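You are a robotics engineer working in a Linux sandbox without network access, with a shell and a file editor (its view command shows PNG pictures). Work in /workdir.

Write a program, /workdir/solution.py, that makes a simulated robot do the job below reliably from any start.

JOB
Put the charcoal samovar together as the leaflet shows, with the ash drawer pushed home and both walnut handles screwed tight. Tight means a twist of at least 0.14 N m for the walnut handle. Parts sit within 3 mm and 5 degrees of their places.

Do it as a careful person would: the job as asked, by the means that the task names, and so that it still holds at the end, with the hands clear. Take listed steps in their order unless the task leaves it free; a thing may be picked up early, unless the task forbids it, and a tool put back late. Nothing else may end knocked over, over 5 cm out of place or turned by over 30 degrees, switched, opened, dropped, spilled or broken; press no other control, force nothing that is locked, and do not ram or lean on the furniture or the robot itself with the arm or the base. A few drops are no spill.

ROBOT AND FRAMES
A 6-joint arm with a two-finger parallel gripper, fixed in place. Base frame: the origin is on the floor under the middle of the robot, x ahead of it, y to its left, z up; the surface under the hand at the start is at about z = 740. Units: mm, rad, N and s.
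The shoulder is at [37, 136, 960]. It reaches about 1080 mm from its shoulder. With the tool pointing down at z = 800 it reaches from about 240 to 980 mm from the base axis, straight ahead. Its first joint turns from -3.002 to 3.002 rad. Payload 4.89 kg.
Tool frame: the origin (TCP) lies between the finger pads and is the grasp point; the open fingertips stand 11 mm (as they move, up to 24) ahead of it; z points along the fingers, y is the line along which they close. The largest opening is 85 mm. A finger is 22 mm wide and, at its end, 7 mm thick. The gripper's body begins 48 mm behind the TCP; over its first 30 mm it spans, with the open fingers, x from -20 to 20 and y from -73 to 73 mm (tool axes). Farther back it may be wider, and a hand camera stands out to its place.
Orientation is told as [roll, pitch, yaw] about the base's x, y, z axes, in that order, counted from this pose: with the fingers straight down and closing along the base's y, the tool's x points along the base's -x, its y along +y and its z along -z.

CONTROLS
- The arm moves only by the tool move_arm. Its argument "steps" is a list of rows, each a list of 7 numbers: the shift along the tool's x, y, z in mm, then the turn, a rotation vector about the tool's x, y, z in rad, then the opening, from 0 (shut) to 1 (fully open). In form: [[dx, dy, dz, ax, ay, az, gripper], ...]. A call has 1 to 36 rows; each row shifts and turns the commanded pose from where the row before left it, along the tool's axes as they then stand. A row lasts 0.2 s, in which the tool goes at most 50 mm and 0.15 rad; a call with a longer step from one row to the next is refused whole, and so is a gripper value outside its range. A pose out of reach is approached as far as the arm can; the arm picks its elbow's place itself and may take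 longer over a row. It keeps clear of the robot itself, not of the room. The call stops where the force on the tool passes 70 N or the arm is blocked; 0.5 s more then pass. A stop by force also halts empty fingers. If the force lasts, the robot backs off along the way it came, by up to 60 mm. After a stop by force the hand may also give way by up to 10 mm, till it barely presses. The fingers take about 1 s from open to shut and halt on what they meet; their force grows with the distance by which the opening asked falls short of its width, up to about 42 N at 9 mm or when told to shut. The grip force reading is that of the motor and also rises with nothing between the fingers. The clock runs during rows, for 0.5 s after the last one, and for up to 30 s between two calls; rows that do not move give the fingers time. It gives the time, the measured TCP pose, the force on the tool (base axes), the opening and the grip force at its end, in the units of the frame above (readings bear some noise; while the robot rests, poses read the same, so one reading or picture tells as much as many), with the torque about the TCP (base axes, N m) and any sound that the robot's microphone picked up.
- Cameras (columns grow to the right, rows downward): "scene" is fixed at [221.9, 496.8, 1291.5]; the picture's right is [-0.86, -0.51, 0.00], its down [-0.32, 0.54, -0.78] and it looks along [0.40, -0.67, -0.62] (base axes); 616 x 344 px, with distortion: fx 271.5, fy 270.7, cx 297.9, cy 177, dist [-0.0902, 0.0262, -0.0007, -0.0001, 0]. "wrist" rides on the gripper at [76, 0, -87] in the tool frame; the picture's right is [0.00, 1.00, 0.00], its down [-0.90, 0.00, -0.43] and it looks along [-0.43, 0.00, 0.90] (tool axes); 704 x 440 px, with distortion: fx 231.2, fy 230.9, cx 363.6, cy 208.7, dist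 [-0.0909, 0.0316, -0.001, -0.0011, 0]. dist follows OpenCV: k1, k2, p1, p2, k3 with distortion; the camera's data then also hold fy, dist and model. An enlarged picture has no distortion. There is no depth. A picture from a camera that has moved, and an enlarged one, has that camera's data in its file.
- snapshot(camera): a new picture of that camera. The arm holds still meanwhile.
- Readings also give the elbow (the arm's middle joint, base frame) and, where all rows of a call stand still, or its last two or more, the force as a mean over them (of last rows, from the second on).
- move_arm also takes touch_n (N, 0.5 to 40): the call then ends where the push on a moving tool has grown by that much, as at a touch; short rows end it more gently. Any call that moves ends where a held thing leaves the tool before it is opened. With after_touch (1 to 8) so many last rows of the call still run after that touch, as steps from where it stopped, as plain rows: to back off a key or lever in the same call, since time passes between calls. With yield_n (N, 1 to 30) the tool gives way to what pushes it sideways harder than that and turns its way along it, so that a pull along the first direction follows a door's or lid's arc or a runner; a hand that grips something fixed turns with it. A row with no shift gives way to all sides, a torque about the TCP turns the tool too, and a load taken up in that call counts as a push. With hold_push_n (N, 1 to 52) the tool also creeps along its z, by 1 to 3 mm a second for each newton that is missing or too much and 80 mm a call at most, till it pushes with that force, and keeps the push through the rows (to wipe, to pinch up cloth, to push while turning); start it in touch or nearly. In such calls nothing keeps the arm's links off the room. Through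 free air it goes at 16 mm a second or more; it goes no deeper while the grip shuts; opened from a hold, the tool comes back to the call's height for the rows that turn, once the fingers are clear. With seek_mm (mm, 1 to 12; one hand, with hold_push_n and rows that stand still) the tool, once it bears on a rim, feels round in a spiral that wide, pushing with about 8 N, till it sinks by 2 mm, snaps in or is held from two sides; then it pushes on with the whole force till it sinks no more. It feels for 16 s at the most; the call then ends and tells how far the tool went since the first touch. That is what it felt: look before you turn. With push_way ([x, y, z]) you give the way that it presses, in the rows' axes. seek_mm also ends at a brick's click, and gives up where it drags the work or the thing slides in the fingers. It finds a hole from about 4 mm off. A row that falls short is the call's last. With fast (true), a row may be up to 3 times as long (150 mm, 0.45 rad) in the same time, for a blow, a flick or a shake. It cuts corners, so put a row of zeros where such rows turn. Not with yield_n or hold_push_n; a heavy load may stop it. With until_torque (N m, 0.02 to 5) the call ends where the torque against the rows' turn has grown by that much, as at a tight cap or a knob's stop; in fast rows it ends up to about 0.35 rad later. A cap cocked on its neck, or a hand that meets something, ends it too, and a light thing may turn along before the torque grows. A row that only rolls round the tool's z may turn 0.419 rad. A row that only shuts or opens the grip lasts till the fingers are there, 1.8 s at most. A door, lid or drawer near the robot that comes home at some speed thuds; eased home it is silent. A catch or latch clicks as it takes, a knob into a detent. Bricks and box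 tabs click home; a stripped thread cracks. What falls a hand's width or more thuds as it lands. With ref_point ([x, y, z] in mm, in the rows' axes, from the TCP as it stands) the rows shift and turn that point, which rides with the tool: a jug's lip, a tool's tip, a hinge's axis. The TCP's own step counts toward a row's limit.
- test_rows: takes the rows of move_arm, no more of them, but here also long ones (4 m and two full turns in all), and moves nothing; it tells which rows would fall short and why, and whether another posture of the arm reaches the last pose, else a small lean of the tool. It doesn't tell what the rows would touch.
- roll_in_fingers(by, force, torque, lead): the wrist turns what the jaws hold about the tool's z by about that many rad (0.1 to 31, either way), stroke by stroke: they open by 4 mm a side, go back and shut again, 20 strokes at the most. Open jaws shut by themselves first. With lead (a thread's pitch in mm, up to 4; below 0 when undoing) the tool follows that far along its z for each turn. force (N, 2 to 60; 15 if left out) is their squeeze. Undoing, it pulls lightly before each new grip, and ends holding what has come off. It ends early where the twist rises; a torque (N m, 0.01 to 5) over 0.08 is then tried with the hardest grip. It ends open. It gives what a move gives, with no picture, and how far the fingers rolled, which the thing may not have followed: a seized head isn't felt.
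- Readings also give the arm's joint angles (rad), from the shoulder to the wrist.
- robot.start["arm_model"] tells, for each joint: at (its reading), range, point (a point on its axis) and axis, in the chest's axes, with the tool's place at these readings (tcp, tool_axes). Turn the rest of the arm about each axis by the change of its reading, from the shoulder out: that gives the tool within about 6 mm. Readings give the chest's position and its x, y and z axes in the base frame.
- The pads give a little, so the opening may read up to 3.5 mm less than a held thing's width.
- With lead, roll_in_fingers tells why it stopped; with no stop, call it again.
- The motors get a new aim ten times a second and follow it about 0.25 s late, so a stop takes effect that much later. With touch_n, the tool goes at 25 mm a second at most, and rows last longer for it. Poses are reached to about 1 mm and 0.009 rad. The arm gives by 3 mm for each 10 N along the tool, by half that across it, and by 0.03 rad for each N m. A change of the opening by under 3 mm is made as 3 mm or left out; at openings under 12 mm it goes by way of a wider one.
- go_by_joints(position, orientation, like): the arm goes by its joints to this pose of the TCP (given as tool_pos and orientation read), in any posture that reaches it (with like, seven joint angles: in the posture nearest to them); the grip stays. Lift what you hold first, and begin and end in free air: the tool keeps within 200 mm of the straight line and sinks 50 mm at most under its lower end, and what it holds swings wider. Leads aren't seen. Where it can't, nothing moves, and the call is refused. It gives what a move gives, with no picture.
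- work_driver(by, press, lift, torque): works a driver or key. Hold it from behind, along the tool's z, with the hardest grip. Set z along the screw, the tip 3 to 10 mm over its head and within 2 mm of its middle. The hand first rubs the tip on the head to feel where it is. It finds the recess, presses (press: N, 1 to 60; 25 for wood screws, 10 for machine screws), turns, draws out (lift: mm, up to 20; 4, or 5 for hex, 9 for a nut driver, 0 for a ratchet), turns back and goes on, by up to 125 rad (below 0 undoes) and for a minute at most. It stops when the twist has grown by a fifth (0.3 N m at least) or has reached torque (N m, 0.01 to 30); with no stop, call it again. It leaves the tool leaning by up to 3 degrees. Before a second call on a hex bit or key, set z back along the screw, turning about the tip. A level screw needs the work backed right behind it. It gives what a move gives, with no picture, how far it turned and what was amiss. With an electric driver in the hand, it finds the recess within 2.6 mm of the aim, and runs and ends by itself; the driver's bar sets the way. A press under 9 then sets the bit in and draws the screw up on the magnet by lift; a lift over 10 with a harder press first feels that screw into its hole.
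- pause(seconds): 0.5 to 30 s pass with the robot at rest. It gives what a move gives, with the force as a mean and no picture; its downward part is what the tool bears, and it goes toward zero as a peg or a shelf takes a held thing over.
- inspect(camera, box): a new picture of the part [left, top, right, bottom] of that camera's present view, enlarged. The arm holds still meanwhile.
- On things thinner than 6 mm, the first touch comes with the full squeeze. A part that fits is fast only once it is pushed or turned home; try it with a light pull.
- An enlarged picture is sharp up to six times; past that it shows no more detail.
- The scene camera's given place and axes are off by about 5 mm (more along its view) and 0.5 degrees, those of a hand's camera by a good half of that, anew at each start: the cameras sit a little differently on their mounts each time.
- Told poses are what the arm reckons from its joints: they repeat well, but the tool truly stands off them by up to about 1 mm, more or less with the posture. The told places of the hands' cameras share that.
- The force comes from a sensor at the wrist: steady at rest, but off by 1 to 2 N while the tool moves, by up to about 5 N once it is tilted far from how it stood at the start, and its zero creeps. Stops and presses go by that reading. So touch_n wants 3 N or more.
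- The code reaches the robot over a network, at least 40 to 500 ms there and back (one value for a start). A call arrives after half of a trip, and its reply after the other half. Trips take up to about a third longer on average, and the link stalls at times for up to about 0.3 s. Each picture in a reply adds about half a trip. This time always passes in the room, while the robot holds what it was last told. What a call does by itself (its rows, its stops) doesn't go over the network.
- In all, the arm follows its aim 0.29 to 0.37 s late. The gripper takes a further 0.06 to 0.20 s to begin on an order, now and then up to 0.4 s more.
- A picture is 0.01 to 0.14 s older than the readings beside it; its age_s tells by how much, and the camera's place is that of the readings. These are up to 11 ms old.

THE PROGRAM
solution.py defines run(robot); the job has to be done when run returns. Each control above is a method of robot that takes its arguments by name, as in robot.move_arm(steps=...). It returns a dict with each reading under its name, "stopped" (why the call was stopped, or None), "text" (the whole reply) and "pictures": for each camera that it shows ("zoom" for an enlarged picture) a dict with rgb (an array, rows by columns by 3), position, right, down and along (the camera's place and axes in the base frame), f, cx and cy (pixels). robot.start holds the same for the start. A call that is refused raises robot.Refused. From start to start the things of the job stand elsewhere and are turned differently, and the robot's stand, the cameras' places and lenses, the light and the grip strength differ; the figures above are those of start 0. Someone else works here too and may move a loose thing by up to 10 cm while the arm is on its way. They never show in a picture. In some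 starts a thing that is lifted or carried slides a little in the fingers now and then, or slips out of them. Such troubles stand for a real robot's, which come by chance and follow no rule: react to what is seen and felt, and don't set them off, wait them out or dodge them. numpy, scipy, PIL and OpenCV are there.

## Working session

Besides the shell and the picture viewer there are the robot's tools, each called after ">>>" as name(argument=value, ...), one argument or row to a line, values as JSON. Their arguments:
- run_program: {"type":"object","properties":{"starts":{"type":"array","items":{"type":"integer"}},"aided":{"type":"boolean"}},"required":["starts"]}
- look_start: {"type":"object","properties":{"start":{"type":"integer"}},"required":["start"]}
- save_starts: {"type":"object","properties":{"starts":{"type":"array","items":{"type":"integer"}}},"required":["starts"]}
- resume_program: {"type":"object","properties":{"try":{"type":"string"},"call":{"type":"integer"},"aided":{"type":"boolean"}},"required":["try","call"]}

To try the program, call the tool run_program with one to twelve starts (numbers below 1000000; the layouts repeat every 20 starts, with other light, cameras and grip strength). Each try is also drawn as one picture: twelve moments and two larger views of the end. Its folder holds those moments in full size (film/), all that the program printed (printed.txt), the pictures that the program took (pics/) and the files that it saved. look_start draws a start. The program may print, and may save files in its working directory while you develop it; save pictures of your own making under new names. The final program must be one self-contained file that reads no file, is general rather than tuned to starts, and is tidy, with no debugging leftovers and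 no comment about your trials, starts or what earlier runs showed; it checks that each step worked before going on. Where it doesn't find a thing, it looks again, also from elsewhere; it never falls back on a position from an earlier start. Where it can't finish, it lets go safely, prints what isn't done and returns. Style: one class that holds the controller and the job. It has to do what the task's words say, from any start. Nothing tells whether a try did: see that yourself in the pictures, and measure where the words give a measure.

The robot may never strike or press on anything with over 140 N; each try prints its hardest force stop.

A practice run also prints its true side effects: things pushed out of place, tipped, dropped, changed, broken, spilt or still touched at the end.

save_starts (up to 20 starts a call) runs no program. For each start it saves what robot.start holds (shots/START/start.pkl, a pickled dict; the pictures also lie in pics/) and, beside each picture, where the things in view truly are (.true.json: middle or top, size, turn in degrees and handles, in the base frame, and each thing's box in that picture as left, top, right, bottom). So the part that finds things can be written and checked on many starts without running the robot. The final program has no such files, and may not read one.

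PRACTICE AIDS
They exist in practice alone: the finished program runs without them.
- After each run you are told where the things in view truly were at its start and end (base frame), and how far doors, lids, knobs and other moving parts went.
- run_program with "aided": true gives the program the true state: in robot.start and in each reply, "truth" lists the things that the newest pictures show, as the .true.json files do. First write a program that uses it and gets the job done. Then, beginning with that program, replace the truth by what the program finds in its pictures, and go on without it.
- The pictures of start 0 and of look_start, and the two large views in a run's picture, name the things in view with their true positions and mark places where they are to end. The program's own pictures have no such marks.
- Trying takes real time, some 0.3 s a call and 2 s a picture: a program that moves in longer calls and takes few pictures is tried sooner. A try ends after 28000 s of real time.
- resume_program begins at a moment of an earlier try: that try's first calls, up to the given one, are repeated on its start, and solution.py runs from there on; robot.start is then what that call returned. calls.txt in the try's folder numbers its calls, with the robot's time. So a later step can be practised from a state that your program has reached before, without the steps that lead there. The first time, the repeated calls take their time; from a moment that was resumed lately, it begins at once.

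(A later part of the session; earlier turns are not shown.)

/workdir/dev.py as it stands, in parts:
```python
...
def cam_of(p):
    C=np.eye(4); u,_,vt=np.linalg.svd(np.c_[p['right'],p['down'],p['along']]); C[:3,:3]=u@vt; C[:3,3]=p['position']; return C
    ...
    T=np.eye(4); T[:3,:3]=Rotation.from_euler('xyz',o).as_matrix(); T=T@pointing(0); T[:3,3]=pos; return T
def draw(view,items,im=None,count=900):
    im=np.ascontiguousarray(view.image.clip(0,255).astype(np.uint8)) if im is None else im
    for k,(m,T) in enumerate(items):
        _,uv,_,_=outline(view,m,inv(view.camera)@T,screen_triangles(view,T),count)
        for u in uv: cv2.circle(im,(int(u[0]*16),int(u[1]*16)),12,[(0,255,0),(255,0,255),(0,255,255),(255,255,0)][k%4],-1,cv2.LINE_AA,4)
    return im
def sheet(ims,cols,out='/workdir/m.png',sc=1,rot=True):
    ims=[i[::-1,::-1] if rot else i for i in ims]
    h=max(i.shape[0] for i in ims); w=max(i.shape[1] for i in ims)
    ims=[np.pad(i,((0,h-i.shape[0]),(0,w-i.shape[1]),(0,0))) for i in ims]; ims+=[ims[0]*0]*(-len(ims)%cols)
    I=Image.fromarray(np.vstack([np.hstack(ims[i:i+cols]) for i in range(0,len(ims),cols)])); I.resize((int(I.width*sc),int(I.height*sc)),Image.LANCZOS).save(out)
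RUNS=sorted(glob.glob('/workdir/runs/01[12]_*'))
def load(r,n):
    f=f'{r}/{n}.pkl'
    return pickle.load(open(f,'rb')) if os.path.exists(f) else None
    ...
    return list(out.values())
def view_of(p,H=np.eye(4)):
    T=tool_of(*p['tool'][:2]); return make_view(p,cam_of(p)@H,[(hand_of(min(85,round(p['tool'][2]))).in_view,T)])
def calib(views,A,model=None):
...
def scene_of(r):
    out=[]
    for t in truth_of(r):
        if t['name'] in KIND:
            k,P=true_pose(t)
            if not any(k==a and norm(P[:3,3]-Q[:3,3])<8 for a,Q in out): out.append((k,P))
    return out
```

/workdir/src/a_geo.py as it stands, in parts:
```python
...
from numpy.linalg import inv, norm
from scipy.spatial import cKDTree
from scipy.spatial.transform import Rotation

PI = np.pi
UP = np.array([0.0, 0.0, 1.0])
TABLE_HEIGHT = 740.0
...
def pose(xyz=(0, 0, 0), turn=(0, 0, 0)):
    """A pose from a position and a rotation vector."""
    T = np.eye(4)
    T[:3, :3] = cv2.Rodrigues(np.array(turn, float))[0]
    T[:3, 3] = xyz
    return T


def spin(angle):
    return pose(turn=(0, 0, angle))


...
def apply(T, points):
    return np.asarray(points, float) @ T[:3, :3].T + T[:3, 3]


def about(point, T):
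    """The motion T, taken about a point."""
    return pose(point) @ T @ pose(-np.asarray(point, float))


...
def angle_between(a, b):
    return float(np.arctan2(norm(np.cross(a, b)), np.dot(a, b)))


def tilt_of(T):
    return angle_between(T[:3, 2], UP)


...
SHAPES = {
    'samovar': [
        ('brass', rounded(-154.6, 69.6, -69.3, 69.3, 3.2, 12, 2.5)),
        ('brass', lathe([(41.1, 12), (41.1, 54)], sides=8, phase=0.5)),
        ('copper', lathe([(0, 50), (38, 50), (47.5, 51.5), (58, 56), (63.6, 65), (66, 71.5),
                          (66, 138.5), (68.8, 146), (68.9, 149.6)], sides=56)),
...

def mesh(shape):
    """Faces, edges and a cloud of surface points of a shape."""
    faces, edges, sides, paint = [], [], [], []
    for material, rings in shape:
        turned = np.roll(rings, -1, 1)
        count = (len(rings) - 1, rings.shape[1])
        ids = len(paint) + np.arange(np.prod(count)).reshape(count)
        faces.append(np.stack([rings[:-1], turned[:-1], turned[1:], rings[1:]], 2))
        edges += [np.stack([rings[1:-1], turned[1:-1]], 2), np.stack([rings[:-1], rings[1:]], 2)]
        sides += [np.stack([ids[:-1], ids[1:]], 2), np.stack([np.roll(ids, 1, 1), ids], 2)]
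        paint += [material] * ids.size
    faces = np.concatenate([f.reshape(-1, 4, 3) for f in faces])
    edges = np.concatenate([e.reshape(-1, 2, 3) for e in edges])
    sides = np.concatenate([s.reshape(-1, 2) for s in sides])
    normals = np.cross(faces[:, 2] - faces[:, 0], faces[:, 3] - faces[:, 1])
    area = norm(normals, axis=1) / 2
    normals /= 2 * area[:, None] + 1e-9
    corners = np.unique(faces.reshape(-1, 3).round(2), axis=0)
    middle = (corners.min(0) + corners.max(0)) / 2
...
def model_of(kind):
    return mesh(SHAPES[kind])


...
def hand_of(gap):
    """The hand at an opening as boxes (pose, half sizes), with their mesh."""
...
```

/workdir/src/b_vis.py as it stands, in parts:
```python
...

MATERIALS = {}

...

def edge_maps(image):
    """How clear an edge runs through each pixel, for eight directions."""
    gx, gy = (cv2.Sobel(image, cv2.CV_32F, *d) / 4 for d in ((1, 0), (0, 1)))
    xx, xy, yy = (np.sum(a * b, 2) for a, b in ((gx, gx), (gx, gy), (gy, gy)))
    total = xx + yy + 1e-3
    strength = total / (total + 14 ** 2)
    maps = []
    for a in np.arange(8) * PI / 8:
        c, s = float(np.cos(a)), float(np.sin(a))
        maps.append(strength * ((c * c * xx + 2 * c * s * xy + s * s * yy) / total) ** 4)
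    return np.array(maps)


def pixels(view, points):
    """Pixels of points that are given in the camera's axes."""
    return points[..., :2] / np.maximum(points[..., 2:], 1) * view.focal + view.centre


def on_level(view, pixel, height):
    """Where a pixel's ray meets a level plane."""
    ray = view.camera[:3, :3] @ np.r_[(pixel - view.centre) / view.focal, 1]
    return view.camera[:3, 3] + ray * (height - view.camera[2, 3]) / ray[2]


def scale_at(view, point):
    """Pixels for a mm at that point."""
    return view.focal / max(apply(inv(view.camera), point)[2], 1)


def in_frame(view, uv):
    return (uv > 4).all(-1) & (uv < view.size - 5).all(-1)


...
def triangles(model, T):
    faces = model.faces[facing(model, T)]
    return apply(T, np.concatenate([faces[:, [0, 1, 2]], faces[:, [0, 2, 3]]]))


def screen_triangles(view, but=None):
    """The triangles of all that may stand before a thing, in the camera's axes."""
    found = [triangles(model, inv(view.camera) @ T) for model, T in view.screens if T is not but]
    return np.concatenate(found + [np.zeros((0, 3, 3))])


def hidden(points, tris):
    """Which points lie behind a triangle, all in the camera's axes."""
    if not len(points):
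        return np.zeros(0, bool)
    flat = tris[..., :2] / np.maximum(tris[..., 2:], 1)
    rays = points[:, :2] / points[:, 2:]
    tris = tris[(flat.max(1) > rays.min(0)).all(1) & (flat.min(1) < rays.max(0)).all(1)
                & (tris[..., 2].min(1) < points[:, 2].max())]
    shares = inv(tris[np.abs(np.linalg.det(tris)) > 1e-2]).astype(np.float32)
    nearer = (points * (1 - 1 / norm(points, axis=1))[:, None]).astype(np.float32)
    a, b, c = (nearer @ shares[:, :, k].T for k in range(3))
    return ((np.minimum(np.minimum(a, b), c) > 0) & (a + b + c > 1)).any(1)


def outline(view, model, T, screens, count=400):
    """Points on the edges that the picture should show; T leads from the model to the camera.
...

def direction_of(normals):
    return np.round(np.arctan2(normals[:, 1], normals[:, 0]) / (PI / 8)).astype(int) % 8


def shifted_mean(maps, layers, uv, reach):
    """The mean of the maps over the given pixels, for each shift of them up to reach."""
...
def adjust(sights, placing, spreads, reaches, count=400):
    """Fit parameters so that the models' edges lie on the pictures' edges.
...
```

View /workdir/m.png

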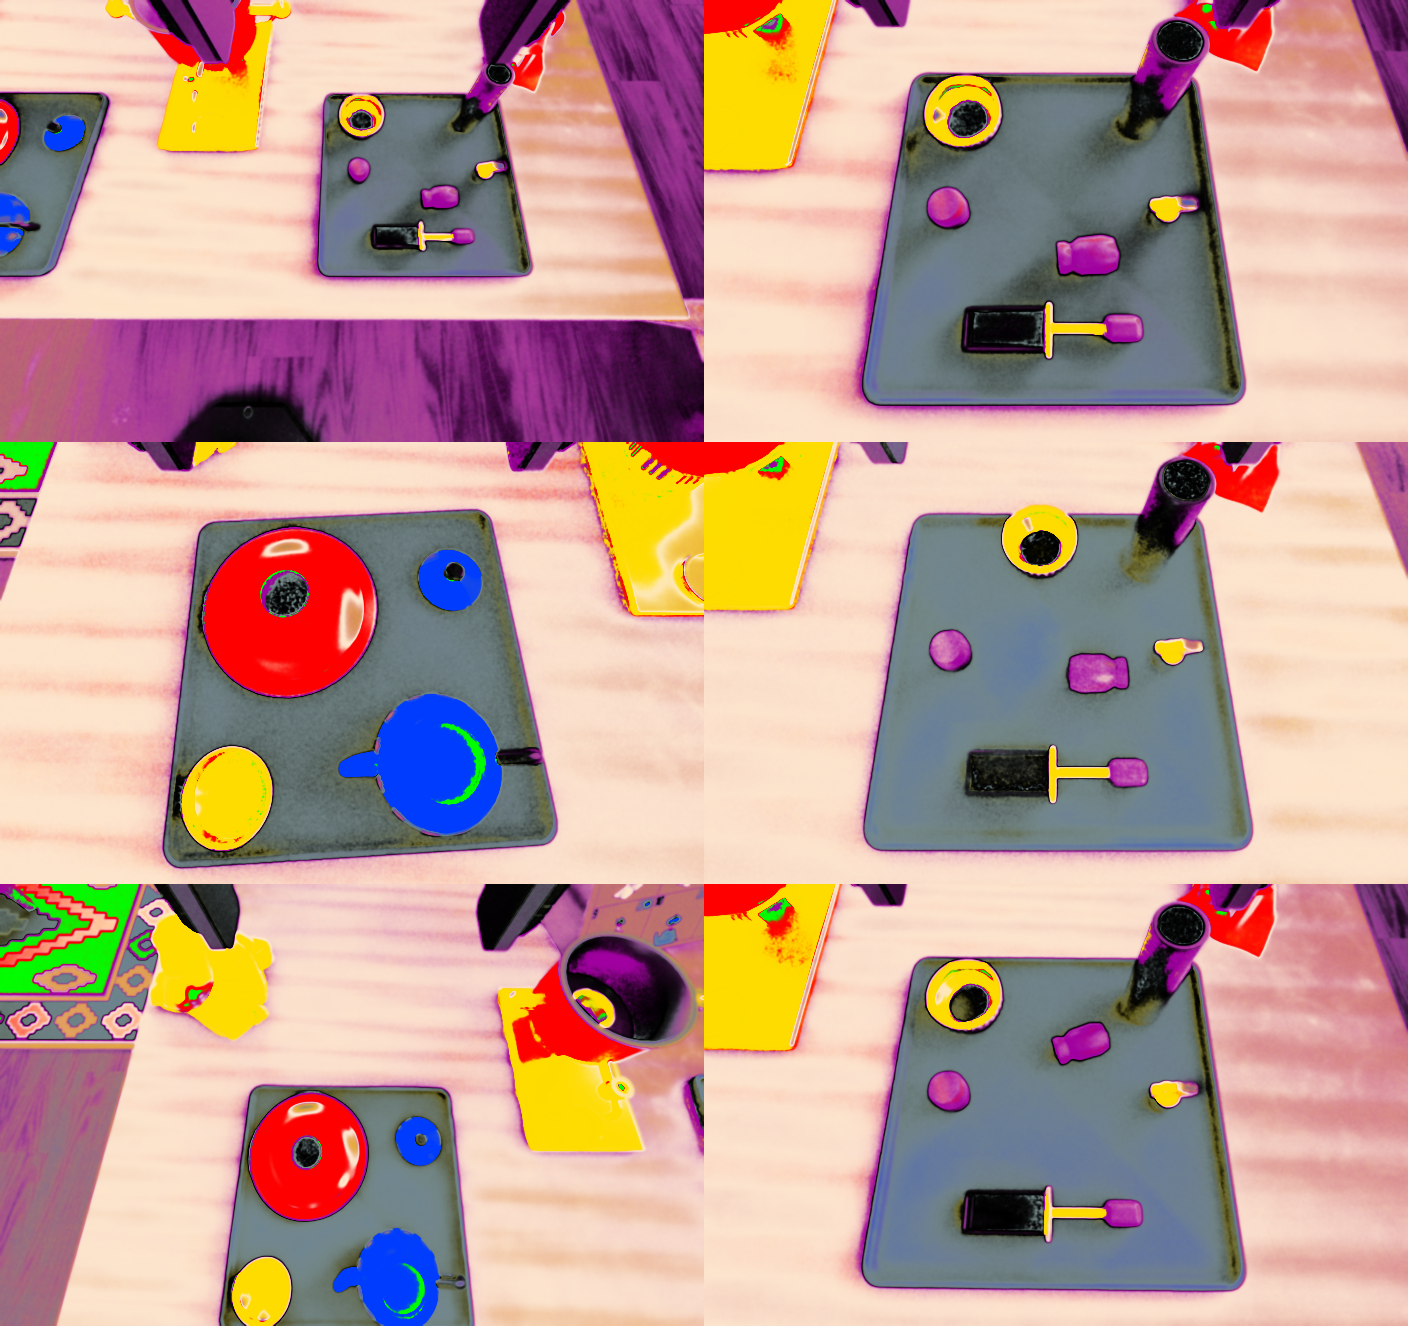

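```bash
cd /workdir; python - <<'EOF'
s=open('src/a_geo.py').read()
s=s.replace("from scipy.spatial import cKDTree\n","from scipy.spatial.distance import cdist\n")
s=s.replace("""

def mesh(shape):""","""ROUND = ('drip bowl', 'walnut handle', 'fire pipe', 'tank lid', 'pierced crown', 'teapot lid')

# Shades of each material, in a light that gives the table the colour TABLE_COLOUR.
TABLE_COLOUR = (190, 155, 110)
PALETTE = {
    'table': [(130, 97, 65), (170, 133, 92), (192, 159, 115), (205, 179, 140)],
    'slate': [(32, 36, 40), (48, 52, 56), (64, 71, 78), (80, 92, 106), (97, 106, 115)],
    'brass': [(42, 29, 9), (93, 42, 5), (117, 62, 7), (114, 69, 14), (128, 87, 25),
              (131, 101, 45), (163, 121, 45), (204, 175, 93), (236, 230, 180)],
    'copper': [(111, 36, 5), (113, 40, 9), (127, 51, 16), (132, 62, 27), (148, 76, 40),
               (171, 98, 57), (211, 140, 87)],
    'enamel': [(4, 16, 68), (16, 34, 82), (13, 38, 99), (48, 81, 153), (42, 85, 170),
               (67, 93, 151), (150, 166, 205)],
    'iron': [(4, 3, 3), (12, 11, 11), (23, 19, 16), (23, 25, 28), (40, 33, 27), (54, 50, 48)],
    'steel': [(50, 41, 31), (82, 73, 61), (118, 110, 100), (169, 161, 151), (228, 222, 214)],
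    'walnut': [(36, 20, 12), (61, 40, 28), (88, 58, 42), (109, 75, 58), (122, 90, 76)],
}
MATERIALS = list(PALETTE)


def mesh(shape):""")
s=s.replace("paint += [material] * ids.size","paint += [MATERIALS.index(material)] * ids.size")
open('src/a_geo.py','w').write(s)

s=open('src/b_vis.py').read()
a=s.index("MATERIALS = {}"); b=s.index("def edge_maps")
s=s[:a]+'''def colour_gains(rgb):
    """Factors that undo the light's cast and strength, judged by the table's wood."""
    shades = np.log(rgb.reshape(-1, 3) + 4.0)
    red, yellow = (shades[:, :2] - shades[:, 1:]).T
    wood = shades[(red > 0.06) & (red < 0.4) & (yellow > 0.2) & (yellow < 0.7)]
    return TABLE_COLOUR / np.exp(np.median(wood, 0)) if len(wood) > 1000 else np.ones(3)


def make_view(picture, camera, gains, screens):
    """A picture with its camera's pose and with the things that may hide others in it."""
    image = cv2.GaussianBlur(np.float32(picture['rgb'] * gains), (0, 0), 0.8)
    return SimpleNamespace(image=image, camera=camera, focal=picture['f'], screens=screens,
                           centre=np.array([picture['cx'], picture['cy']]),
                           size=np.array(image.shape[1::-1]),
                           edges=edge_maps(image), colours=material_maps(image))


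def material_maps(image):
    """For each material, how much likelier it is at each pixel than bare table or tray."""
    def shade(rgb):
        return np.log(np.reshape(rgb, (-1, 3)) + 10.0) @ [[12.5, 0, 1.1], [-12.5, 9, 1.1],
                                                          [0, -9, 1.1]]

    shades = shade(image)
    odds = np.array([np.exp(np.float32(cdist(shade(colours), shades, 'sqeuclidean')) / -2).mean(0)
                     for colours in PALETTE.values()])
    shares = (odds / (odds.sum(0) + 1e-4)).reshape(-1, *image.shape[:2])
    maps = shares - shares[0] - shares[1]
    maps[1] += shares[1]
    return maps


'''+s[b:]
a=s.index("def screen_triangles"); b=s.index("def hidden")
s=s[:a]+'''def screen_triangles(view, but=None):
    """The triangles of all that may stand before a thing, in the camera's axes."""
    return np.concatenate([triangles(thing.model, inv(view.camera) @ thing.pose)
                           for thing in view.screens if thing is not but])


'''+s[b:]
s=s.replace('''def direction_of(normals):''','''def surface(view, model, T, screens, count=500):
    """Evenly spread pixels that should show the model, their materials, and the area (mm2)."""
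    stride = max(len(model.cloud) // count, 1)
    points = apply(T, model.cloud[::stride])
    face_on = -np.sum(model.cloud_normals[::stride] @ T[:3, :3].T * points, 1)
    keep = face_on > norm(points, axis=1) * (np.arange(len(points)) * 0.618 % 1)
    keep &= in_frame(view, pixels(view, points)) & (points[:, 2] > 20)
    keep[keep] = ~hidden(points[keep], np.concatenate([triangles(model, T), screens]))
    return pixels(view, points[keep]), model.cloud_paint[::stride][keep], 8 * stride * keep.sum()


def direction_of(normals):''')
s+='''

def refit(thing, views, spreads, reaches, axes=np.eye(4)):
    """A thing's pose, fitted to pictures by shifts along and turns about the given axes."""
    frame = axes.copy()
    frame[:3, 3] = apply(thing.pose, thing.model.middle)
    start = inv(frame) @ thing.pose
    cameras = [inv(view.camera) @ frame for view in views]
    x = adjust([(view, thing.model, screen_triangles(view, thing)) for view in views],
               lambda x: [T @ pose(x[:3], x[3:]) @ start for T in cameras], spreads, reaches)
    return frame @ pose(x[:3], x[3:]) @ start


def judge(view, thing):
    """What share of a thing a picture should show, and how well its edges and colours agree."""
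    T = inv(view.camera) @ thing.pose
    screens = screen_triangles(view, thing)
    _, uv, normals, _ = outline(view, thing.model, T, screens)
    spots, paint, area = surface(view, thing.model, T, screens)
    if len(uv) < 12 or len(spots) < 8:
        return SimpleNamespace(shown=0.0, edges=0.0, colours=0.0)
    boundless = SimpleNamespace(focal=1, centre=np.full(2, 1e3), size=np.full(2, 2e3))
    layers = direction_of(normals)
    edges = np.max([view.edges[layers, v, u] for side in (-1, 0, 1)
                    for u, v in [np.round(uv + side * normals).astype(int).T]], 0)
    return SimpleNamespace(shown=area / surface(boundless, thing.model, T, screens[:0])[2],
                           edges=edges.mean(),
                           colours=shifted_mean(view.colours, paint, spots, 0).item())


def slide(view, colours, model, P, screens, reach):
    """Slide a model level, by up to reach, to its best match. Gives the evidence and the pose."""
    T = inv(view.camera) @ P
    middle = apply(P, model.middle)
    scale = scale_at(view, middle)
    span = min(int(reach * scale) + 1, 90)
    _, uv, normals, spacing = outline(view, model, T, screens, 160)
    spots, paint, area = surface(view, model, T, screens)
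    edges = shifted_mean(view.edges, direction_of(normals), uv, span)
    evidence = (area * (shifted_mean(colours, paint, spots, span) - 0.15)
                + 8 * len(uv) * spacing / scale * (edges - 0.2))
    shift = np.array(np.unravel_index(evidence.argmax(), evidence.shape))[::-1] - span
    there = on_level(view, pixels(view, apply(T, model.middle)) + shift, middle[2])
    return evidence.max(), pose(there - middle) @ P


def unclaimed(view):
    """The material maps, without what belongs to the things that are known already."""
    claimed = np.zeros(view.image.shape[:2], np.uint8)
    tris = screen_triangles(view)
    for corners in pixels(view, tris[tris[..., 2].min(1) > 5]):
        cv2.fillConvexPoly(claimed, np.round(corners).astype(np.int32), 1)
    return np.where(cv2.dilate(claimed, np.ones((5, 5))), np.float32(0), view.colours)


def patches(colour, size, count):
    """The middles of the clearest patches in a material's map, each about size pixels wide."""
    small = cv2.resize(colour.clip(0), None, fx=0.25, fy=0.25, interpolation=cv2.INTER_AREA)
    inner, outer = (cv2.GaussianBlur(small, (0, 0), size * k / 4) for k in (0.3, 0.7))
    merit = inner - 0.8 * outer
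    peaks = (merit == cv2.dilate(merit, np.ones((5, 5)))) & (merit > 0.07)
    return np.argwhere(peaks)[np.argsort(-merit[peaks])][:count, ::-1] * 4 + 1.5


def attitudes(kind, tilts):
    """Turns that cover all the ways in which a thing may lie at the given tilts."""
    for tilt in tilts:
        on_end = tilt in (0, PI)
        headings = 1 if on_end and kind in ROUND else 18
        rolls = 1 if on_end or kind in ROUND else 4
        for h, r in product(range(headings), range(rolls)):
            yield spin(h * PI / 9) @ pose(turn=(0, tilt, 0)) @ spin(r * PI / 2)


def candidates(view, colours, kind, tilts, floor_at):
    """The best pose of a thing at each patch of its leading material, with its evidence."""
    model = model_of(kind)
    leading = MATERIALS.index(SHAPES[kind][0][0])
    cloud = model.cloud[model.cloud_paint == leading]
    size = 2.4 * norm(cloud.std(0)) * 0.8
    scale = scale_at(view, on_level(view, view.size / 2, TABLE_HEIGHT))
    screens = screen_triangles(view)

    def rested(P):
        corners = apply(P, model.corners)
        return pose((0, 0, floor_at(corners.mean(0)) - corners[:, 2].min())) @ P

    def best_of(poses, reach):
        return max((slide(view, colours, model, rested(P), screens, reach) for P in poses),
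                   key=lambda found: found[0])

    for pixel in patches(colours[leading], size * scale, 4):
        floor = floor_at(on_level(view, pixel, TABLE_HEIGHT))
        poses = []
        for turn in attitudes(kind, tilts):
            anchor = apply(turn, cloud.mean(0))
            height = floor + anchor[2] - apply(turn, model.corners)[:, 2].min()
            poses.append(pose(on_level(view, pixel, height) - anchor) @ turn)
        evidence, P = best_of(poses, 0.4 * size + 5)
        for step in (0.16, 0.1, 0.06, 0.03) if evidence > 0 else ():
            axes = [UP] if tilt_of(P) < 0.01 else P[:3, :3].T
            evidence, P = best_of([P] + [about(apply(P, model.middle), pose(turn=way * axis)) @ P
                                         for axis in axes for way in (step, -step)], 6)
        if evidence > 0:
            yield evidence, P
'''
open('src/b_vis.py','w').write(s)

s=open('dev.py').read()
a=s.index("def draw"); b=s.index("def sheet")
s=s[:a]+'''def Th(kind,P): return SimpleNamespace(kind=kind,model=model_of(kind),pose=P)
def draw(view,items,im=None,count=900):
    im=np.ascontiguousarray(view.image.clip(0,255).astype(np.uint8)) if im is None else im
    for k,t in enumerate(items):
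        _,uv,_,_=outline(view,t.model,inv(view.camera)@t.pose,screen_triangles(view,t),count)
        for u in uv: cv2.circle(im,(int(u[0]*16),int(u[1]*16)),12,[(0,255,0),(255,0,255),(0,255,255),(255,255,0)][k%4],-1,cv2.LINE_AA,4)
    return im
'''+s[b:]
s=s.replace("def view_of(p,H=np.eye(4)):","def view_of(p,H=np.eye(4),g=np.ones(3)):").replace("make_view(p,cam_of(p)@H,[(hand_of(min(85,round(p['tool'][2]))).in_view,T)])","make_view(p,cam_of(p)@H,g,[SimpleNamespace(kind='hand',model=hand_of(min(85,round(p['tool'][2]))).in_view,pose=T)])")
s="import os\nos.environ['OMP_NUM_THREADS']=os.environ['OPENBLAS_NUM_THREADS']='1'\n"+s
open('dev.py','w').write(s)
EOF
cat > t8.py <<'EOF'
from dev import *
import time
from multiprocessing import Pool
cal=pickle.load(open('cal.pkl','rb'))
PARTS=['ash drawer','drip bowl','tap key','walnut handle','fire pipe','tank lid','pierced crown','teapot','teapot lid']
def job(r):
    out=[]; g=colour_gains(load(r,'O0')['rgb']); sc=scene_of(r)
    for n in ('O0','O1','T0','T1'):
        q=load(r,n)
        if q is None: continue
        big=n[0]=='O'; v=view_of(q,np.eye(4) if big else cal[r][0],g)
        if not big: v.screens.append(Th('samovar',cal[r][1]))
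        col=unclaimed(v)
        for kind in (['samovar','tray'] if big else PARTS):
            t0=time.time(); C=list(candidates(v,col,kind,[0] if big else [0,PI/2],lambda p:740 if big else 744)); dt=time.time()-t0
            for ev,P in C:
                t=Th(kind,P); t.pose=refit(t,[v],(6,6,.3,.002,.002,.1) if tilt_of(P)<.01 else (6,6,2,.1,.1,.1),(4,2,1.2,1)); j=judge(v,t)
                err=min([(norm(apply(t.pose,t.model.middle)-apply(Q,t.model.middle)),angle_between(t.pose[:3,2],Q[:3,2]),angle_between(t.pose[:3,0],Q[:3,0])) for k,Q in sc if k==kind] or [(999,0,0)])
                near=min(sc,key=lambda s:norm(apply(s[1],model_of(s[0]).middle)-apply(t.pose,t.model.middle))+(s[0]=='tray')*60)[0]
                out.append((r[-2:],n,kind,ev,j.shown,j.edges,j.colours,*err,near,dt,tilt_of(t.pose)))
    return out
if __name__=='__main__':
    with Pool(2) as p: R=sum(p.map(job,RUNS),[])
    pickle.dump(R,open('det.pkl','wb'))
EOF
time python t8.py
cat > t9.py <<'EOF'
import pickle,numpy as np
R=pickle.load(open('det.pkl','rb'))
for k in sorted(set(r[2] for r in R)):
    ok=lambda r:r[7]<8 and r[8]<.2 and (k not in('samovar','teapot','ash drawer') or r[9]<.2)
    G=np.array([r[3:10] for r in R if r[2]==k and ok(r) and r[4]>.5]); B=[r for r in R if r[2]==k and not ok(r) and r[4]>.5]
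    print(k,len(G),'time',round(max(r[11] for r in R if r[2]==k),1),'\n  good min ev,shown,edge,col',G.min(0)[:4].round(2),'med',np.median(G,0)[:4].round(2),'err max',G.max(0)[4:6].round(2))
    for r in sorted(B,key=lambda r:-r[5]-.5*r[6])[:4]: print('   bad',r[0],r[1],np.round(r[3:10],2).tolist(),r[10],round(r[12],1))
EOF
python t9.py
```

```text
ash drawer 2 time 2.1 
  good min ev,shown,edge,col [3.98549e+03 1.00000e+00 6.80000e-01 6.40000e-01] med [4.02785e+03 1.00000e+00 7.30000e-01 7.00000e-01] err max [1.52 0.  ]
   bad 22 T1 [3125.98, 1.0, 0.73, 0.69, 6.48, 1.74, 0.03] ash drawer 1.7
   bad 36 T1 [2775.29, 1.0, 0.73, 0.62, 6.76, 1.7, 0.04] ash drawer 1.7
   bad 34 T1 [3262.16, 1.0, 0.73, 0.62, 9.97, 1.59, 0.1] ash drawer 1.6
   bad 28 T1 [2944.82, 1.0, 0.69, 0.66, 7.09, 1.79, 0.02] ash drawer 1.8
drip bowl 16 time 0.5 
  good min ev,shown,edge,col [5.26643e+03 1.00000e+00 8.10000e-01 8.40000e-01] med [5.58238e+03 1.00000e+00 8.70000e-01 8.90000e-01] err max [1.95 0.  ]
   bad 27 T1 [4051.23, 1.0, 0.86, 0.63, 672.07, 0.0, 0.23] pierced crown 0.0
   bad 31 T1 [3846.51, 1.0, 0.85, 0.61, 626.1, 0.0, 0.12] pierced crown 0.0
   bad 25 T1 [3908.12, 1.0, 0.85, 0.6, 665.2, 0.0, 0.04] pierced crown 0.0
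   bad 36 T1 [3686.61, 1.0, 0.85, 0.58, 619.39, 0.0, 0.2] pierced crown 0.0
fire pipe 13 time 0.5 
  good min ev,shown,edge,col [2.33511e+03 1.00000e+00 7.40000e-01 3.90000e-01] med [2.75546e+03 1.00000e+00 8.10000e-01 5.40000e-01] err max [1.88 0.  ]
   bad 29 T0 [1221.19, 1.0, 0.65, 0.31, 688.89, 0.0, 0.37] tank lid 0.0
   bad 36 T0 [1090.4, 1.0, 0.63, 0.29, 692.08, 0.0, 0.03] tank lid 0.0
   bad 33 T0 [1073.26, 1.0, 0.61, 0.31, 695.08, 0.0, 0.42] tank lid 0.0
   bad 20 T0 [1048.69, 1.0, 0.59, 0.32, 695.86, 0.0, 0.15] tank lid 0.0
pierced crown 14 time 0.5 
  good min ev,shown,edge,col [4.69931e+03 1.00000e+00 8.00000e-01 6.70000e-01] med [4.92836e+03 1.00000e+00 8.50000e-01 7.80000e-01] err max [1.95 0.  ]
   bad 25 T0 [3589.49, 1.0, 0.69, 0.64, 665.66, 0.0, 0.72] drip bowl 0.0
   bad 31 T0 [3524.82, 1.0, 0.67, 0.64, 627.38, 0.0, 0.05] drip bowl 0.0
   bad 37 T0 [3322.44, 1.0, 0.65, 0.67, 685.89, 0.0, 3.1] drip bowl 0.0
   bad 33 T0 [3422.19, 1.0, 0.65, 0.63, 589.36, 0.0, 0.2] drip bowl 0.0
samovar 23 time 0.8 
  good min ev,shown,edge,col [1.765339e+04 5.500000e-01 6.700000e-01 3.800000e-01] med [2.872942e+04 9.400000e-01 7.700000e-01 6.700000e-01] err max [7.71 0.  ]
   bad 36 O0 [31137.6, 0.79, 0.75, 0.88, 8.79, 0.0, 0.0] samovar 0.0
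   bad 27 O0 [30530.53, 0.9, 0.74, 0.85, 8.65, 0.0, 0.01] samovar 0.0
   bad 24 O1 [18020.51, 0.52, 0.55, 0.93, 8.8, 0.0, 0.0] samovar 0.0
   bad 32 O0 [9484.07, 0.58, 0.25, 0.54, 570.43, 0.0, 1.2] tank lid 0.0
tank lid 16 time 0.4 
  good min ev,shown,edge,col [1.108703e+04 1.000000e+00 7.800000e-01 5.600000e-01] med [1.397941e+04 1.000000e+00 8.300000e-01 8.000000e-01] err max [1.62 0.  ]
   bad 31 T1 [1238.62, 0.57, 0.35, 0.33, 794.24, 1.57, 1.44] fire pipe 1.6
   bad 30 T1 [1143.31, 0.63, 0.35, 0.31, 783.65, 1.59, 1.43] fire pipe 1.6
tap key 14 time 2.0 
  good min ev,shown,edge,col [8.1251e+02 1.0000e+00 6.4000e-01 6.5000e-01] med [8.6444e+02 1.0000e+00 6.7000e-01 7.6000e-01] err max [1.45 0.  ]
   bad 25 T0 [1074.19, 1.0, 0.35, 1.0, 746.55, 1.49, 1.54] drip bowl 1.5
   bad 36 T0 [1011.05, 1.0, 0.34, 0.99, 773.01, 1.41, 1.6] drip bowl 1.4
   bad 33 T1 [1038.16, 1.0, 0.42, 0.82, 201.61, 1.72, 1.62] pierced crown 1.7
   bad 28 T1 [896.17, 1.0, 0.48, 0.69, 205.19, 1.29, 1.68] pierced crown 1.3
teapot 11 time 1.2 
  good min ev,shown,edge,col [6.77113e+03 1.00000e+00 7.10000e-01 7.60000e-01] med [7.01572e+03 1.00000e+00 7.60000e-01 8.20000e-01] err max [1.19 0.  ]
   bad 34 T0 [6475.91, 1.0, 0.69, 0.78, 0.72, 0.0, 3.11] teapot 0.0
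   bad 29 T0 [6311.31, 1.0, 0.67, 0.79, 0.81, 0.0, 3.12] teapot 0.0
   bad 25 T0 [6346.92, 1.0, 0.66, 0.78, 1.54, 0.0, 3.08] teapot 0.0
   bad 32 T0 [6343.17, 1.0, 0.65, 0.78, 1.38, 0.0, 3.08] teapot 0.0
teapot lid 16 time 0.7 
  good min ev,shown,edge,col [2.44489e+03 1.00000e+00 7.90000e-01 7.20000e-01] med [2.54156e+03 1.00000e+00 8.20000e-01 7.80000e-01] err max [1.74 0.  ]
   bad 27 T0 [2527.9, 1.0, 0.63, 0.85, 136.71, 0.0, 0.4] teapot 0.0
   bad 33 T0 [2454.25, 1.0, 0.65, 0.81, 136.08, 0.0, 0.2] teapot 0.0
   bad 27 T0 [2496.65, 1.0, 0.63, 0.86, 136.69, 0.0, 0.06] teapot 0.0
   bad 33 T0 [2442.62, 1.0, 0.65, 0.79, 136.16, 0.0, 0.48] teapot 0.0
tray 40 time 0.4 
  good min ev,shown,edge,col [1.931996e+04 7.300000e-01 5.600000e-01 3.600000e-01] med [3.413304e+04 1.000000e+00 7.400000e-01 4.900000e-01] err max [7.54 0.  ]
   bad 32 O1 [39251.23, 0.98, 0.67, 0.65, 12.07, 0.0, 3.13] walnut handle 0.0
   bad 30 O0 [28303.55, 1.0, 0.74, 0.4, 8.44, 0.0, 0.01] tray 0.0
   bad 20 O1 [25499.58, 0.59, 0.51, 0.76, 116.99, 0.0, 3.13] ash drawer 0.0
   bad 24 O0 [25528.64, 1.0, 0.68, 0.38, 9.53, 0.0, 3.14] tray 0.0
walnut handle 28 time 0.8 
  good min ev,shown,edge,col [6.5357e+02 1.0000e+00 5.4000e-01 2.7000e-01] med [9.2799e+02 1.0000e+00 6.4000e-01 5.1000e-01] err max [1.93 0.13]
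   bad 22 T1 [830.2, 1.0, 0.44, 0.59, 168.83, 2.52, 3.09] fire pipe 1.6
   bad 30 T1 [758.62, 1.0, 0.46, 0.49, 109.1, 2.25, 3.09] fire pipe 1.6
   bad 28 T1 [680.05, 1.0, 0.46, 0.42, 118.79, 0.74, 3.11] fire pipe 1.6
   bad 31 T1 [607.89, 1.0, 0.44, 0.38, 128.5, 0.81, 2.92] fire pipe 1.6
real	1m48.112s
user	3m31.144s
sys	0m0.729s
```

```bash
cd /workdir; python - <<'EOF'
s=open('src/b_vis.py').read()
a=s.index("def candidates(")
s=s[:a]+'''def candidates(view, colours, kind, tilts, floor_at):
    """Likely poses of a thing at the patches of its leading material, with their evidence."""
    model = model_of(kind)
    leading = MATERIALS.index(SHAPES[kind][0][0])
    cloud = model.cloud[model.cloud_paint == leading]
    size = 1.9 * norm(cloud.std(0))
    scale = scale_at(view, on_level(view, view.size / 2, TABLE_HEIGHT))
    screens = screen_triangles(view)

    def ranked(poses, reach):
        found = []
        for P in poses:
            corners = apply(P, model.corners)
            P = pose((0, 0, floor_at(corners.mean(0)) - corners[:, 2].min())) @ P
            found.append(slide(view, colours, model, P, screens, reach))
        return sorted(found, key=lambda pair: -pair[0])

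    rough = []
    for pixel in patches(colours[leading], size * scale, 4):
        floor = floor_at(on_level(view, pixel, TABLE_HEIGHT))
        poses = []
        for turn in attitudes(kind, tilts):
            anchor = apply(turn, cloud.mean(0))
            height = floor + anchor[2] - apply(turn, model.corners)[:, 2].min()
            poses.append(pose(on_level(view, pixel, height) - anchor) @ turn)
        found = ranked(poses, 0.4 * size + 5)
        upright = [pair for pair in found if tilt_of(pair[1]) < 0.01]
        rough += upright[:4] + [pair for pair in found if tilt_of(pair[1]) > 0.01][:3]

    least = 0.45 * max([evidence for evidence, _ in rough] + [1])
    for P in (P for evidence, P in rough if evidence > least):
        level = tilt_of(P) < 0.01
        for step in (0.16, 0.08, 0.04):
            turns = [pose(turn=way * axis) for axis in ([UP] if level else P[:3, :3].T)
                     for way in (step, -step)]
            P = ranked([P] + [about(apply(P, model.middle), T) @ P for T in turns], 6)[0][1]
        thing = SimpleNamespace(model=model, pose=P)
        P = refit(thing, [view], STANDING if level else LYING, (4, 2, 1.2))
        yield slide(view, colours, model, P, screens, 0)[0] * (1.05 if level else 1), P
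'''
s=s.replace('''def colour_gains(rgb):''','''# How far a pose may stray in a fit: three shifts and three turns.
STANDING = (6, 6, 0.2, 0.001, 0.001, 0.1)
LYING = (6, 6, 2, 0.1, 0.1, 0.1)


def colour_gains(rgb):''')
open('src/b_vis.py','w').write(s)
s=open('t8.py').read()
s=s.replace("""            for ev,P in C:
                t=Th(kind,P); t.pose=refit(t,[v],(6,6,.3,.002,.002,.1) if tilt_of(P)<.01 else (6,6,2,.1,.1,.1),(4,2,1.2,1)); j=judge(v,t)
""","""            allc+=[(ev,kind,P,dt) for ev,P in C]
        left={k:2 if k in('tray','walnut handle') else 1 for k in PARTS+['tray','samovar']}; got=[]
        for ev,kind,P,dt in sorted(allc,key=lambda c:-c[0]):
                t=Th(kind,P); j=judge(v,t); m=apply(P,t.model.middle)
                if j.shown<.5 or any(norm(m-apply(o.pose,o.model.middle))<.5*max(o.model.radius,t.model.radius) for o in got): continue
                if j.edges>.45 and j.colours>.2:
                    got.append(t)
                    if kind!='tray': v.screens.append(t)
""").replace("col=unclaimed(v)","col=unclaimed(v); allc=[]")
open('t8.py','w').write(s)
EOF
time python t8.py; sed -i 's/r\[7\]<8 /r[7]<11 /; s/G.min(0)\[:4\].round(2)/G.min(0)[:4].round(2).tolist()/; s/np.median(G,0)\[:4\].round(2)/np.median(G,0)[:4].round(2).tolist()/' t9.py; python t9.py
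```

```text
ash drawer 11 time 2.6 
  good min ev,shown,edge,col [3732.72, 1.0, 0.71, 0.63] med [4180.26, 1.0, 0.77, 0.71] err max [1.4 0. ]
   bad 34 T1 [1617.01, 0.97, 0.77, 0.73, 53.07, 1.55, 1.4] ash drawer 1.5
   bad 20 T1 [1459.02, 1.0, 0.67, 0.87, 53.22, 1.55, 1.56] ash drawer 1.5
   bad 36 T1 [1762.99, 0.97, 0.74, 0.72, 53.57, 1.66, 1.42] ash drawer 1.7
   bad 30 T1 [1642.58, 0.97, 0.72, 0.75, 53.59, 1.56, 1.41] ash drawer 1.6
drip bowl 16 time 0.3 
  good min ev,shown,edge,col [5462.83, 1.0, 0.81, 0.84] med [5851.75, 1.0, 0.87, 0.88] err max [1.95 0.  ]
fire pipe 13 time 0.7 
  good min ev,shown,edge,col [2322.22, 1.0, 0.74, 0.36] med [2830.86, 1.0, 0.8, 0.54] err max [1.9 0. ]
   bad 29 T0 [1242.14, 0.97, 0.7, 0.31, 688.88, 0.0, 0.22] tank lid 0.0
   bad 36 T0 [1159.08, 0.97, 0.7, 0.29, 692.09, 0.0, 0.04] tank lid 0.0
   bad 33 T0 [1169.1, 0.95, 0.68, 0.32, 695.08, 0.0, 0.2] tank lid 0.0
   bad 20 T0 [1072.18, 0.97, 0.66, 0.33, 695.83, 0.0, 0.16] tank lid 0.0
pierced crown 14 time 0.5 
  good min ev,shown,edge,col [4811.11, 1.0, 0.81, 0.67] med [5146.39, 1.0, 0.85, 0.77] err max [1.96 0.  ]
   bad 37 T0 [1573.35, 0.98, 0.29, 0.78, 683.51, 1.63, 1.49] drip bowl 1.6
   bad 26 T0 [1531.15, 0.98, 0.26, 0.81, 600.75, 1.61, 1.68] drip bowl 1.6
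   bad 36 T0 [1479.04, 0.98, 0.32, 0.65, 621.46, 1.62, 1.58] drip bowl 1.6
   bad 30 T0 [1338.89, 0.97, 0.29, 0.59, 632.65, 1.69, 1.68] drip bowl 1.7
samovar 28 time 1.2 
  good min ev,shown,edge,col [16928.02, 0.51, 0.55, 0.46] med [29618.33, 0.9, 0.76, 0.7] err max [8.78 0.  ]
   bad 28 O0 [11164.09, 0.52, 0.32, 0.64, 535.86, 0.0, 1.11] tank lid 0.0
   bad 20 O0 [9923.43, 0.55, 0.2, 0.63, 512.53, 0.0, 0.31] tank lid 0.0
   bad 32 O0 [9556.1, 0.61, 0.23, 0.55, 570.48, 0.0, 1.24] tank lid 0.0
   bad 30 O1 [9690.24, 0.57, 0.16, 0.63, 31.16, 0.0, 0.42] samovar 0.0
tank lid 16 time 0.5 
  good min ev,shown,edge,col [11263.86, 1.0, 0.78, 0.56] med [14451.96, 1.0, 0.84, 0.8] err max [1.59 0.  ]
   bad 31 T1 [1123.15, 0.61, 0.23, 0.69, 786.2, 1.57, 1.37] fire pipe 1.6
   bad 25 T1 [1004.52, 0.59, 0.33, 0.39, 777.7, 1.57, 1.39] fire pipe 1.6
   bad 29 T1 [1020.13, 0.56, 0.19, 0.62, 766.31, 1.54, 1.4] fire pipe 1.5
   bad 31 T1 [775.61, 0.57, 0.24, 0.37, 794.09, 1.56, 1.47] fire pipe 1.6
tap key 14 time 3.0 
  good min ev,shown,edge,col [847.22, 1.0, 0.64, 0.66] med [920.96, 1.0, 0.67, 0.76] err max [1.45 0.  ]
   bad 25 T0 [663.36, 0.8, 0.51, 0.88, 760.16, 0.0, 2.15] drip bowl 0.0
   bad 21 T0 [572.39, 0.82, 0.5, 0.88, 760.12, 0.0, 1.09] drip bowl 0.0
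   bad 37 T0 [679.84, 0.94, 0.44, 0.99, 771.52, 0.0, 1.57] drip bowl 0.0
   bad 37 T0 [680.9, 0.94, 0.44, 0.99, 771.54, 0.0, 1.57] drip bowl 0.0
teapot 16 time 2.0 
  good min ev,shown,edge,col [6964.03, 1.0, 0.71, 0.76] med [7358.36, 1.0, 0.76, 0.82] err max [1.7 0. ]
   bad 33 T0 [2930.85, 1.0, 0.34, 0.71, 35.59, 1.41, 1.77] teapot 1.4
teapot lid 16 time 0.9 
  good min ev,shown,edge,col [2540.99, 1.0, 0.79, 0.72] med [2658.19, 1.0, 0.82, 0.78] err max [1.73 0.  ]
tray 31 time 0.7 
  good min ev,shown,edge,col [21203.6, 0.86, 0.59, 0.36] med [36301.05, 1.0, 0.74, 0.55] err max [10.18  0.  ]
   bad 37 O1 [41598.59, 1.0, 0.65, 0.64, 15.04, 0.0, 3.13] walnut handle 0.0
   bad 20 O1 [26778.81, 0.59, 0.52, 0.76, 118.21, 0.0, 3.13] ash drawer 0.0
   bad 25 O1 [27747.68, 0.63, 0.51, 0.75, 113.68, 0.0, 3.14] ash drawer 0.0
   bad 32 O0 [31344.05, 0.91, 0.56, 0.59, 21.01, 0.0, 3.14] teapot 0.0
walnut handle 28 time 1.2 
  good min ev,shown,edge,col [698.42, 1.0, 0.54, 0.27] med [931.21, 1.0, 0.64, 0.51] err max [2.02 0.14]
   bad 31 T1 [657.22, 0.98, 0.37, 0.71, 14.85, 1.57, 1.57] walnut handle 0.0
   bad 25 T1 [402.4, 1.0, 0.34, 0.58, 12.95, 1.57, 1.57] walnut handle 0.0
   bad 27 T1 [415.91, 1.0, 0.41, 0.42, 15.6, 1.57, 1.57] walnut handle 0.0
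   bad 28 T1 [474.23, 1.0, 0.37, 0.48, 12.25, 1.57, 1.57] walnut handle 0.0
real	2m17.601s
user	4m28.508s
sys	0m0.818s
```

```bash
cd /workdir; python - <<'EOF'
import pickle,numpy as np
R=pickle.load(open('det.pkl','rb'))
seen=set()
for r in R:
    if r[2] in('ash drawer','fire pipe') and r[1]=='T1' and (r[0],r[2]) not in seen:
        seen.add((r[0],r[2]))
        if r[7]>3 or r[8]>.1: print(r[:3],np.round(r[3:10],2).tolist())
print([r for r in set(x[0] for x in R if x[1]=='T1') if (r,'fire pipe') not in seen])
for r in R:
    if r[2]=='tray' and r[7]>8: print(r[:3],np.round(r[3:10],2).tolist())
EOF
```

```text
('21', 'T1', 'ash drawer') [3056.57, 1.0, 0.69, 0.67, 7.78, 1.33, 0.03]
('27', 'T1', 'ash drawer') [2942.85, 1.0, 0.74, 0.52, 9.7, 1.57, 0.1]
('34', 'T1', 'ash drawer') [3188.54, 1.0, 0.73, 0.64, 9.6, 1.59, 0.1]
('36', 'T1', 'fire pipe') [1828.66, 0.96, 0.36, 0.57, 70.84, 1.58, 1.53]
[]
('20', 'O0', 'tray') [32825.49, 0.96, 0.59, 0.58, 10.18, 0.0, 3.12]
('20', 'O1', 'tray') [26778.81, 0.59, 0.52, 0.76, 118.21, 0.0, 3.13]
('25', 'O0', 'tray') [32207.04, 0.96, 0.54, 0.57, 16.21, 0.0, 3.14]
('25', 'O1', 'tray') [27747.68, 0.63, 0.51, 0.75, 113.68, 0.0, 3.14]
('32', 'O0', 'tray') [31344.05, 0.91, 0.56, 0.59, 21.01, 0.0, 3.14]
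('21', 'O0', 'tray') [36301.05, 1.0, 0.64, 0.51, 9.03, 0.0, 0.0]
('24', 'O0', 'tray') [26001.34, 1.0, 0.71, 0.37, 8.21, 0.0, 3.13]
('24', 'O1', 'tray') [37027.23, 0.99, 0.75, 0.56, 8.18, 0.0, 0.04]
('24', 'O1', 'tray') [21203.6, 0.86, 0.76, 0.43, 8.17, 0.0, 0.0]
('37', 'O1', 'tray') [41598.59, 1.0, 0.65, 0.64, 15.04, 0.0, 3.13]
```

```bash
cd /workdir; cat > t10.py <<'EOF'
from dev import *
cal=pickle.load(open('cal.pkl','rb')); ims=[]
for s,kind in (('36','fire pipe'),('27','ash drawer')):
    r=[r for r in RUNS if r.endswith(s)][0]; v=view_of(load(r,'T1'),cal[r][0],colour_gains(load(r,'O0')['rgb'])); col=unclaimed(v); m=model_of(kind)
    Q=[P for k,P in scene_of(r) if k==kind][0]; print('true',slide(v,col,m,Q,screen_triangles(v),3)[0],judge(v,Th(kind,Q)))
    for a in (-.17,-.1,-.05,.05,.1,.17): print(a,slide(v,col,m,Q@spin(a),screen_triangles(v),20)[0])
    C=sorted(candidates(v,col,kind,[0,PI/2],lambda p:744),key=lambda c:-c[0]); print([(round(e),round(tilt_of(P),1),round(np.arctan2(P[1,0],P[0,0]),2),P[:3,3].round().tolist()) for e,P in C],Q[:3,3])
    im=draw(v,[Th(kind,C[0][1])],count=200); cl=m.cloud[m.cloud_paint==5]
    c=(np.repeat(col[5][...,None],3,2)*127+128).astype(np.uint8)
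    for p in patches(col[5],1.9*norm(cl.std(0))*1.3,4): cv2.circle(c,tuple(p.astype(int)),5,(255,0,0),-1)
    ims+=[im,c]
sheet(ims,2)
EOF
python t10.py
```

```text
true 2491.0797674450564 namespace(shown=np.float64(1.0), edges=np.float32(0.7861821), colours=0.43184471130371094)
-0.17 2427.531686450901
-0.1 2496.0175595930564
-0.05 2547.747630576371
0.05 2527.7475418410886
0.1 2495.1277776806032
0.17 2609.7944553018883
[(1829, 1.6, np.float64(1.09), [566.0, -326.0, 763.0]), (1553, 1.6, np.float64(2.6), [585.0, -339.0, 772.0]), (1536, 1.5, np.float64(1.86), [704.0, -384.0, 760.0]), (1468, 0.0, np.float64(-0.27), [609.0, -347.0, 744.0])] [ 580. -335.  744.]
true 3488.706235714208 namespace(shown=np.float64(1.0), edges=np.float32(0.77433634), colours=0.5343658328056335)
-0.17 982.9791314984279
-0.1 1992.5916459771827
-0.05 2654.6450974161926
0.05 2670.4979211649666
0.1 1879.419453126154
0.17 913.6825267611898
[(2943, 1.6, np.float64(1.56), [461.0, -406.0, 765.0]), (2873, 1.3, np.float64(1.57), [480.0, -407.0, 760.0])] [ 470.  -408.5  744. ]
```

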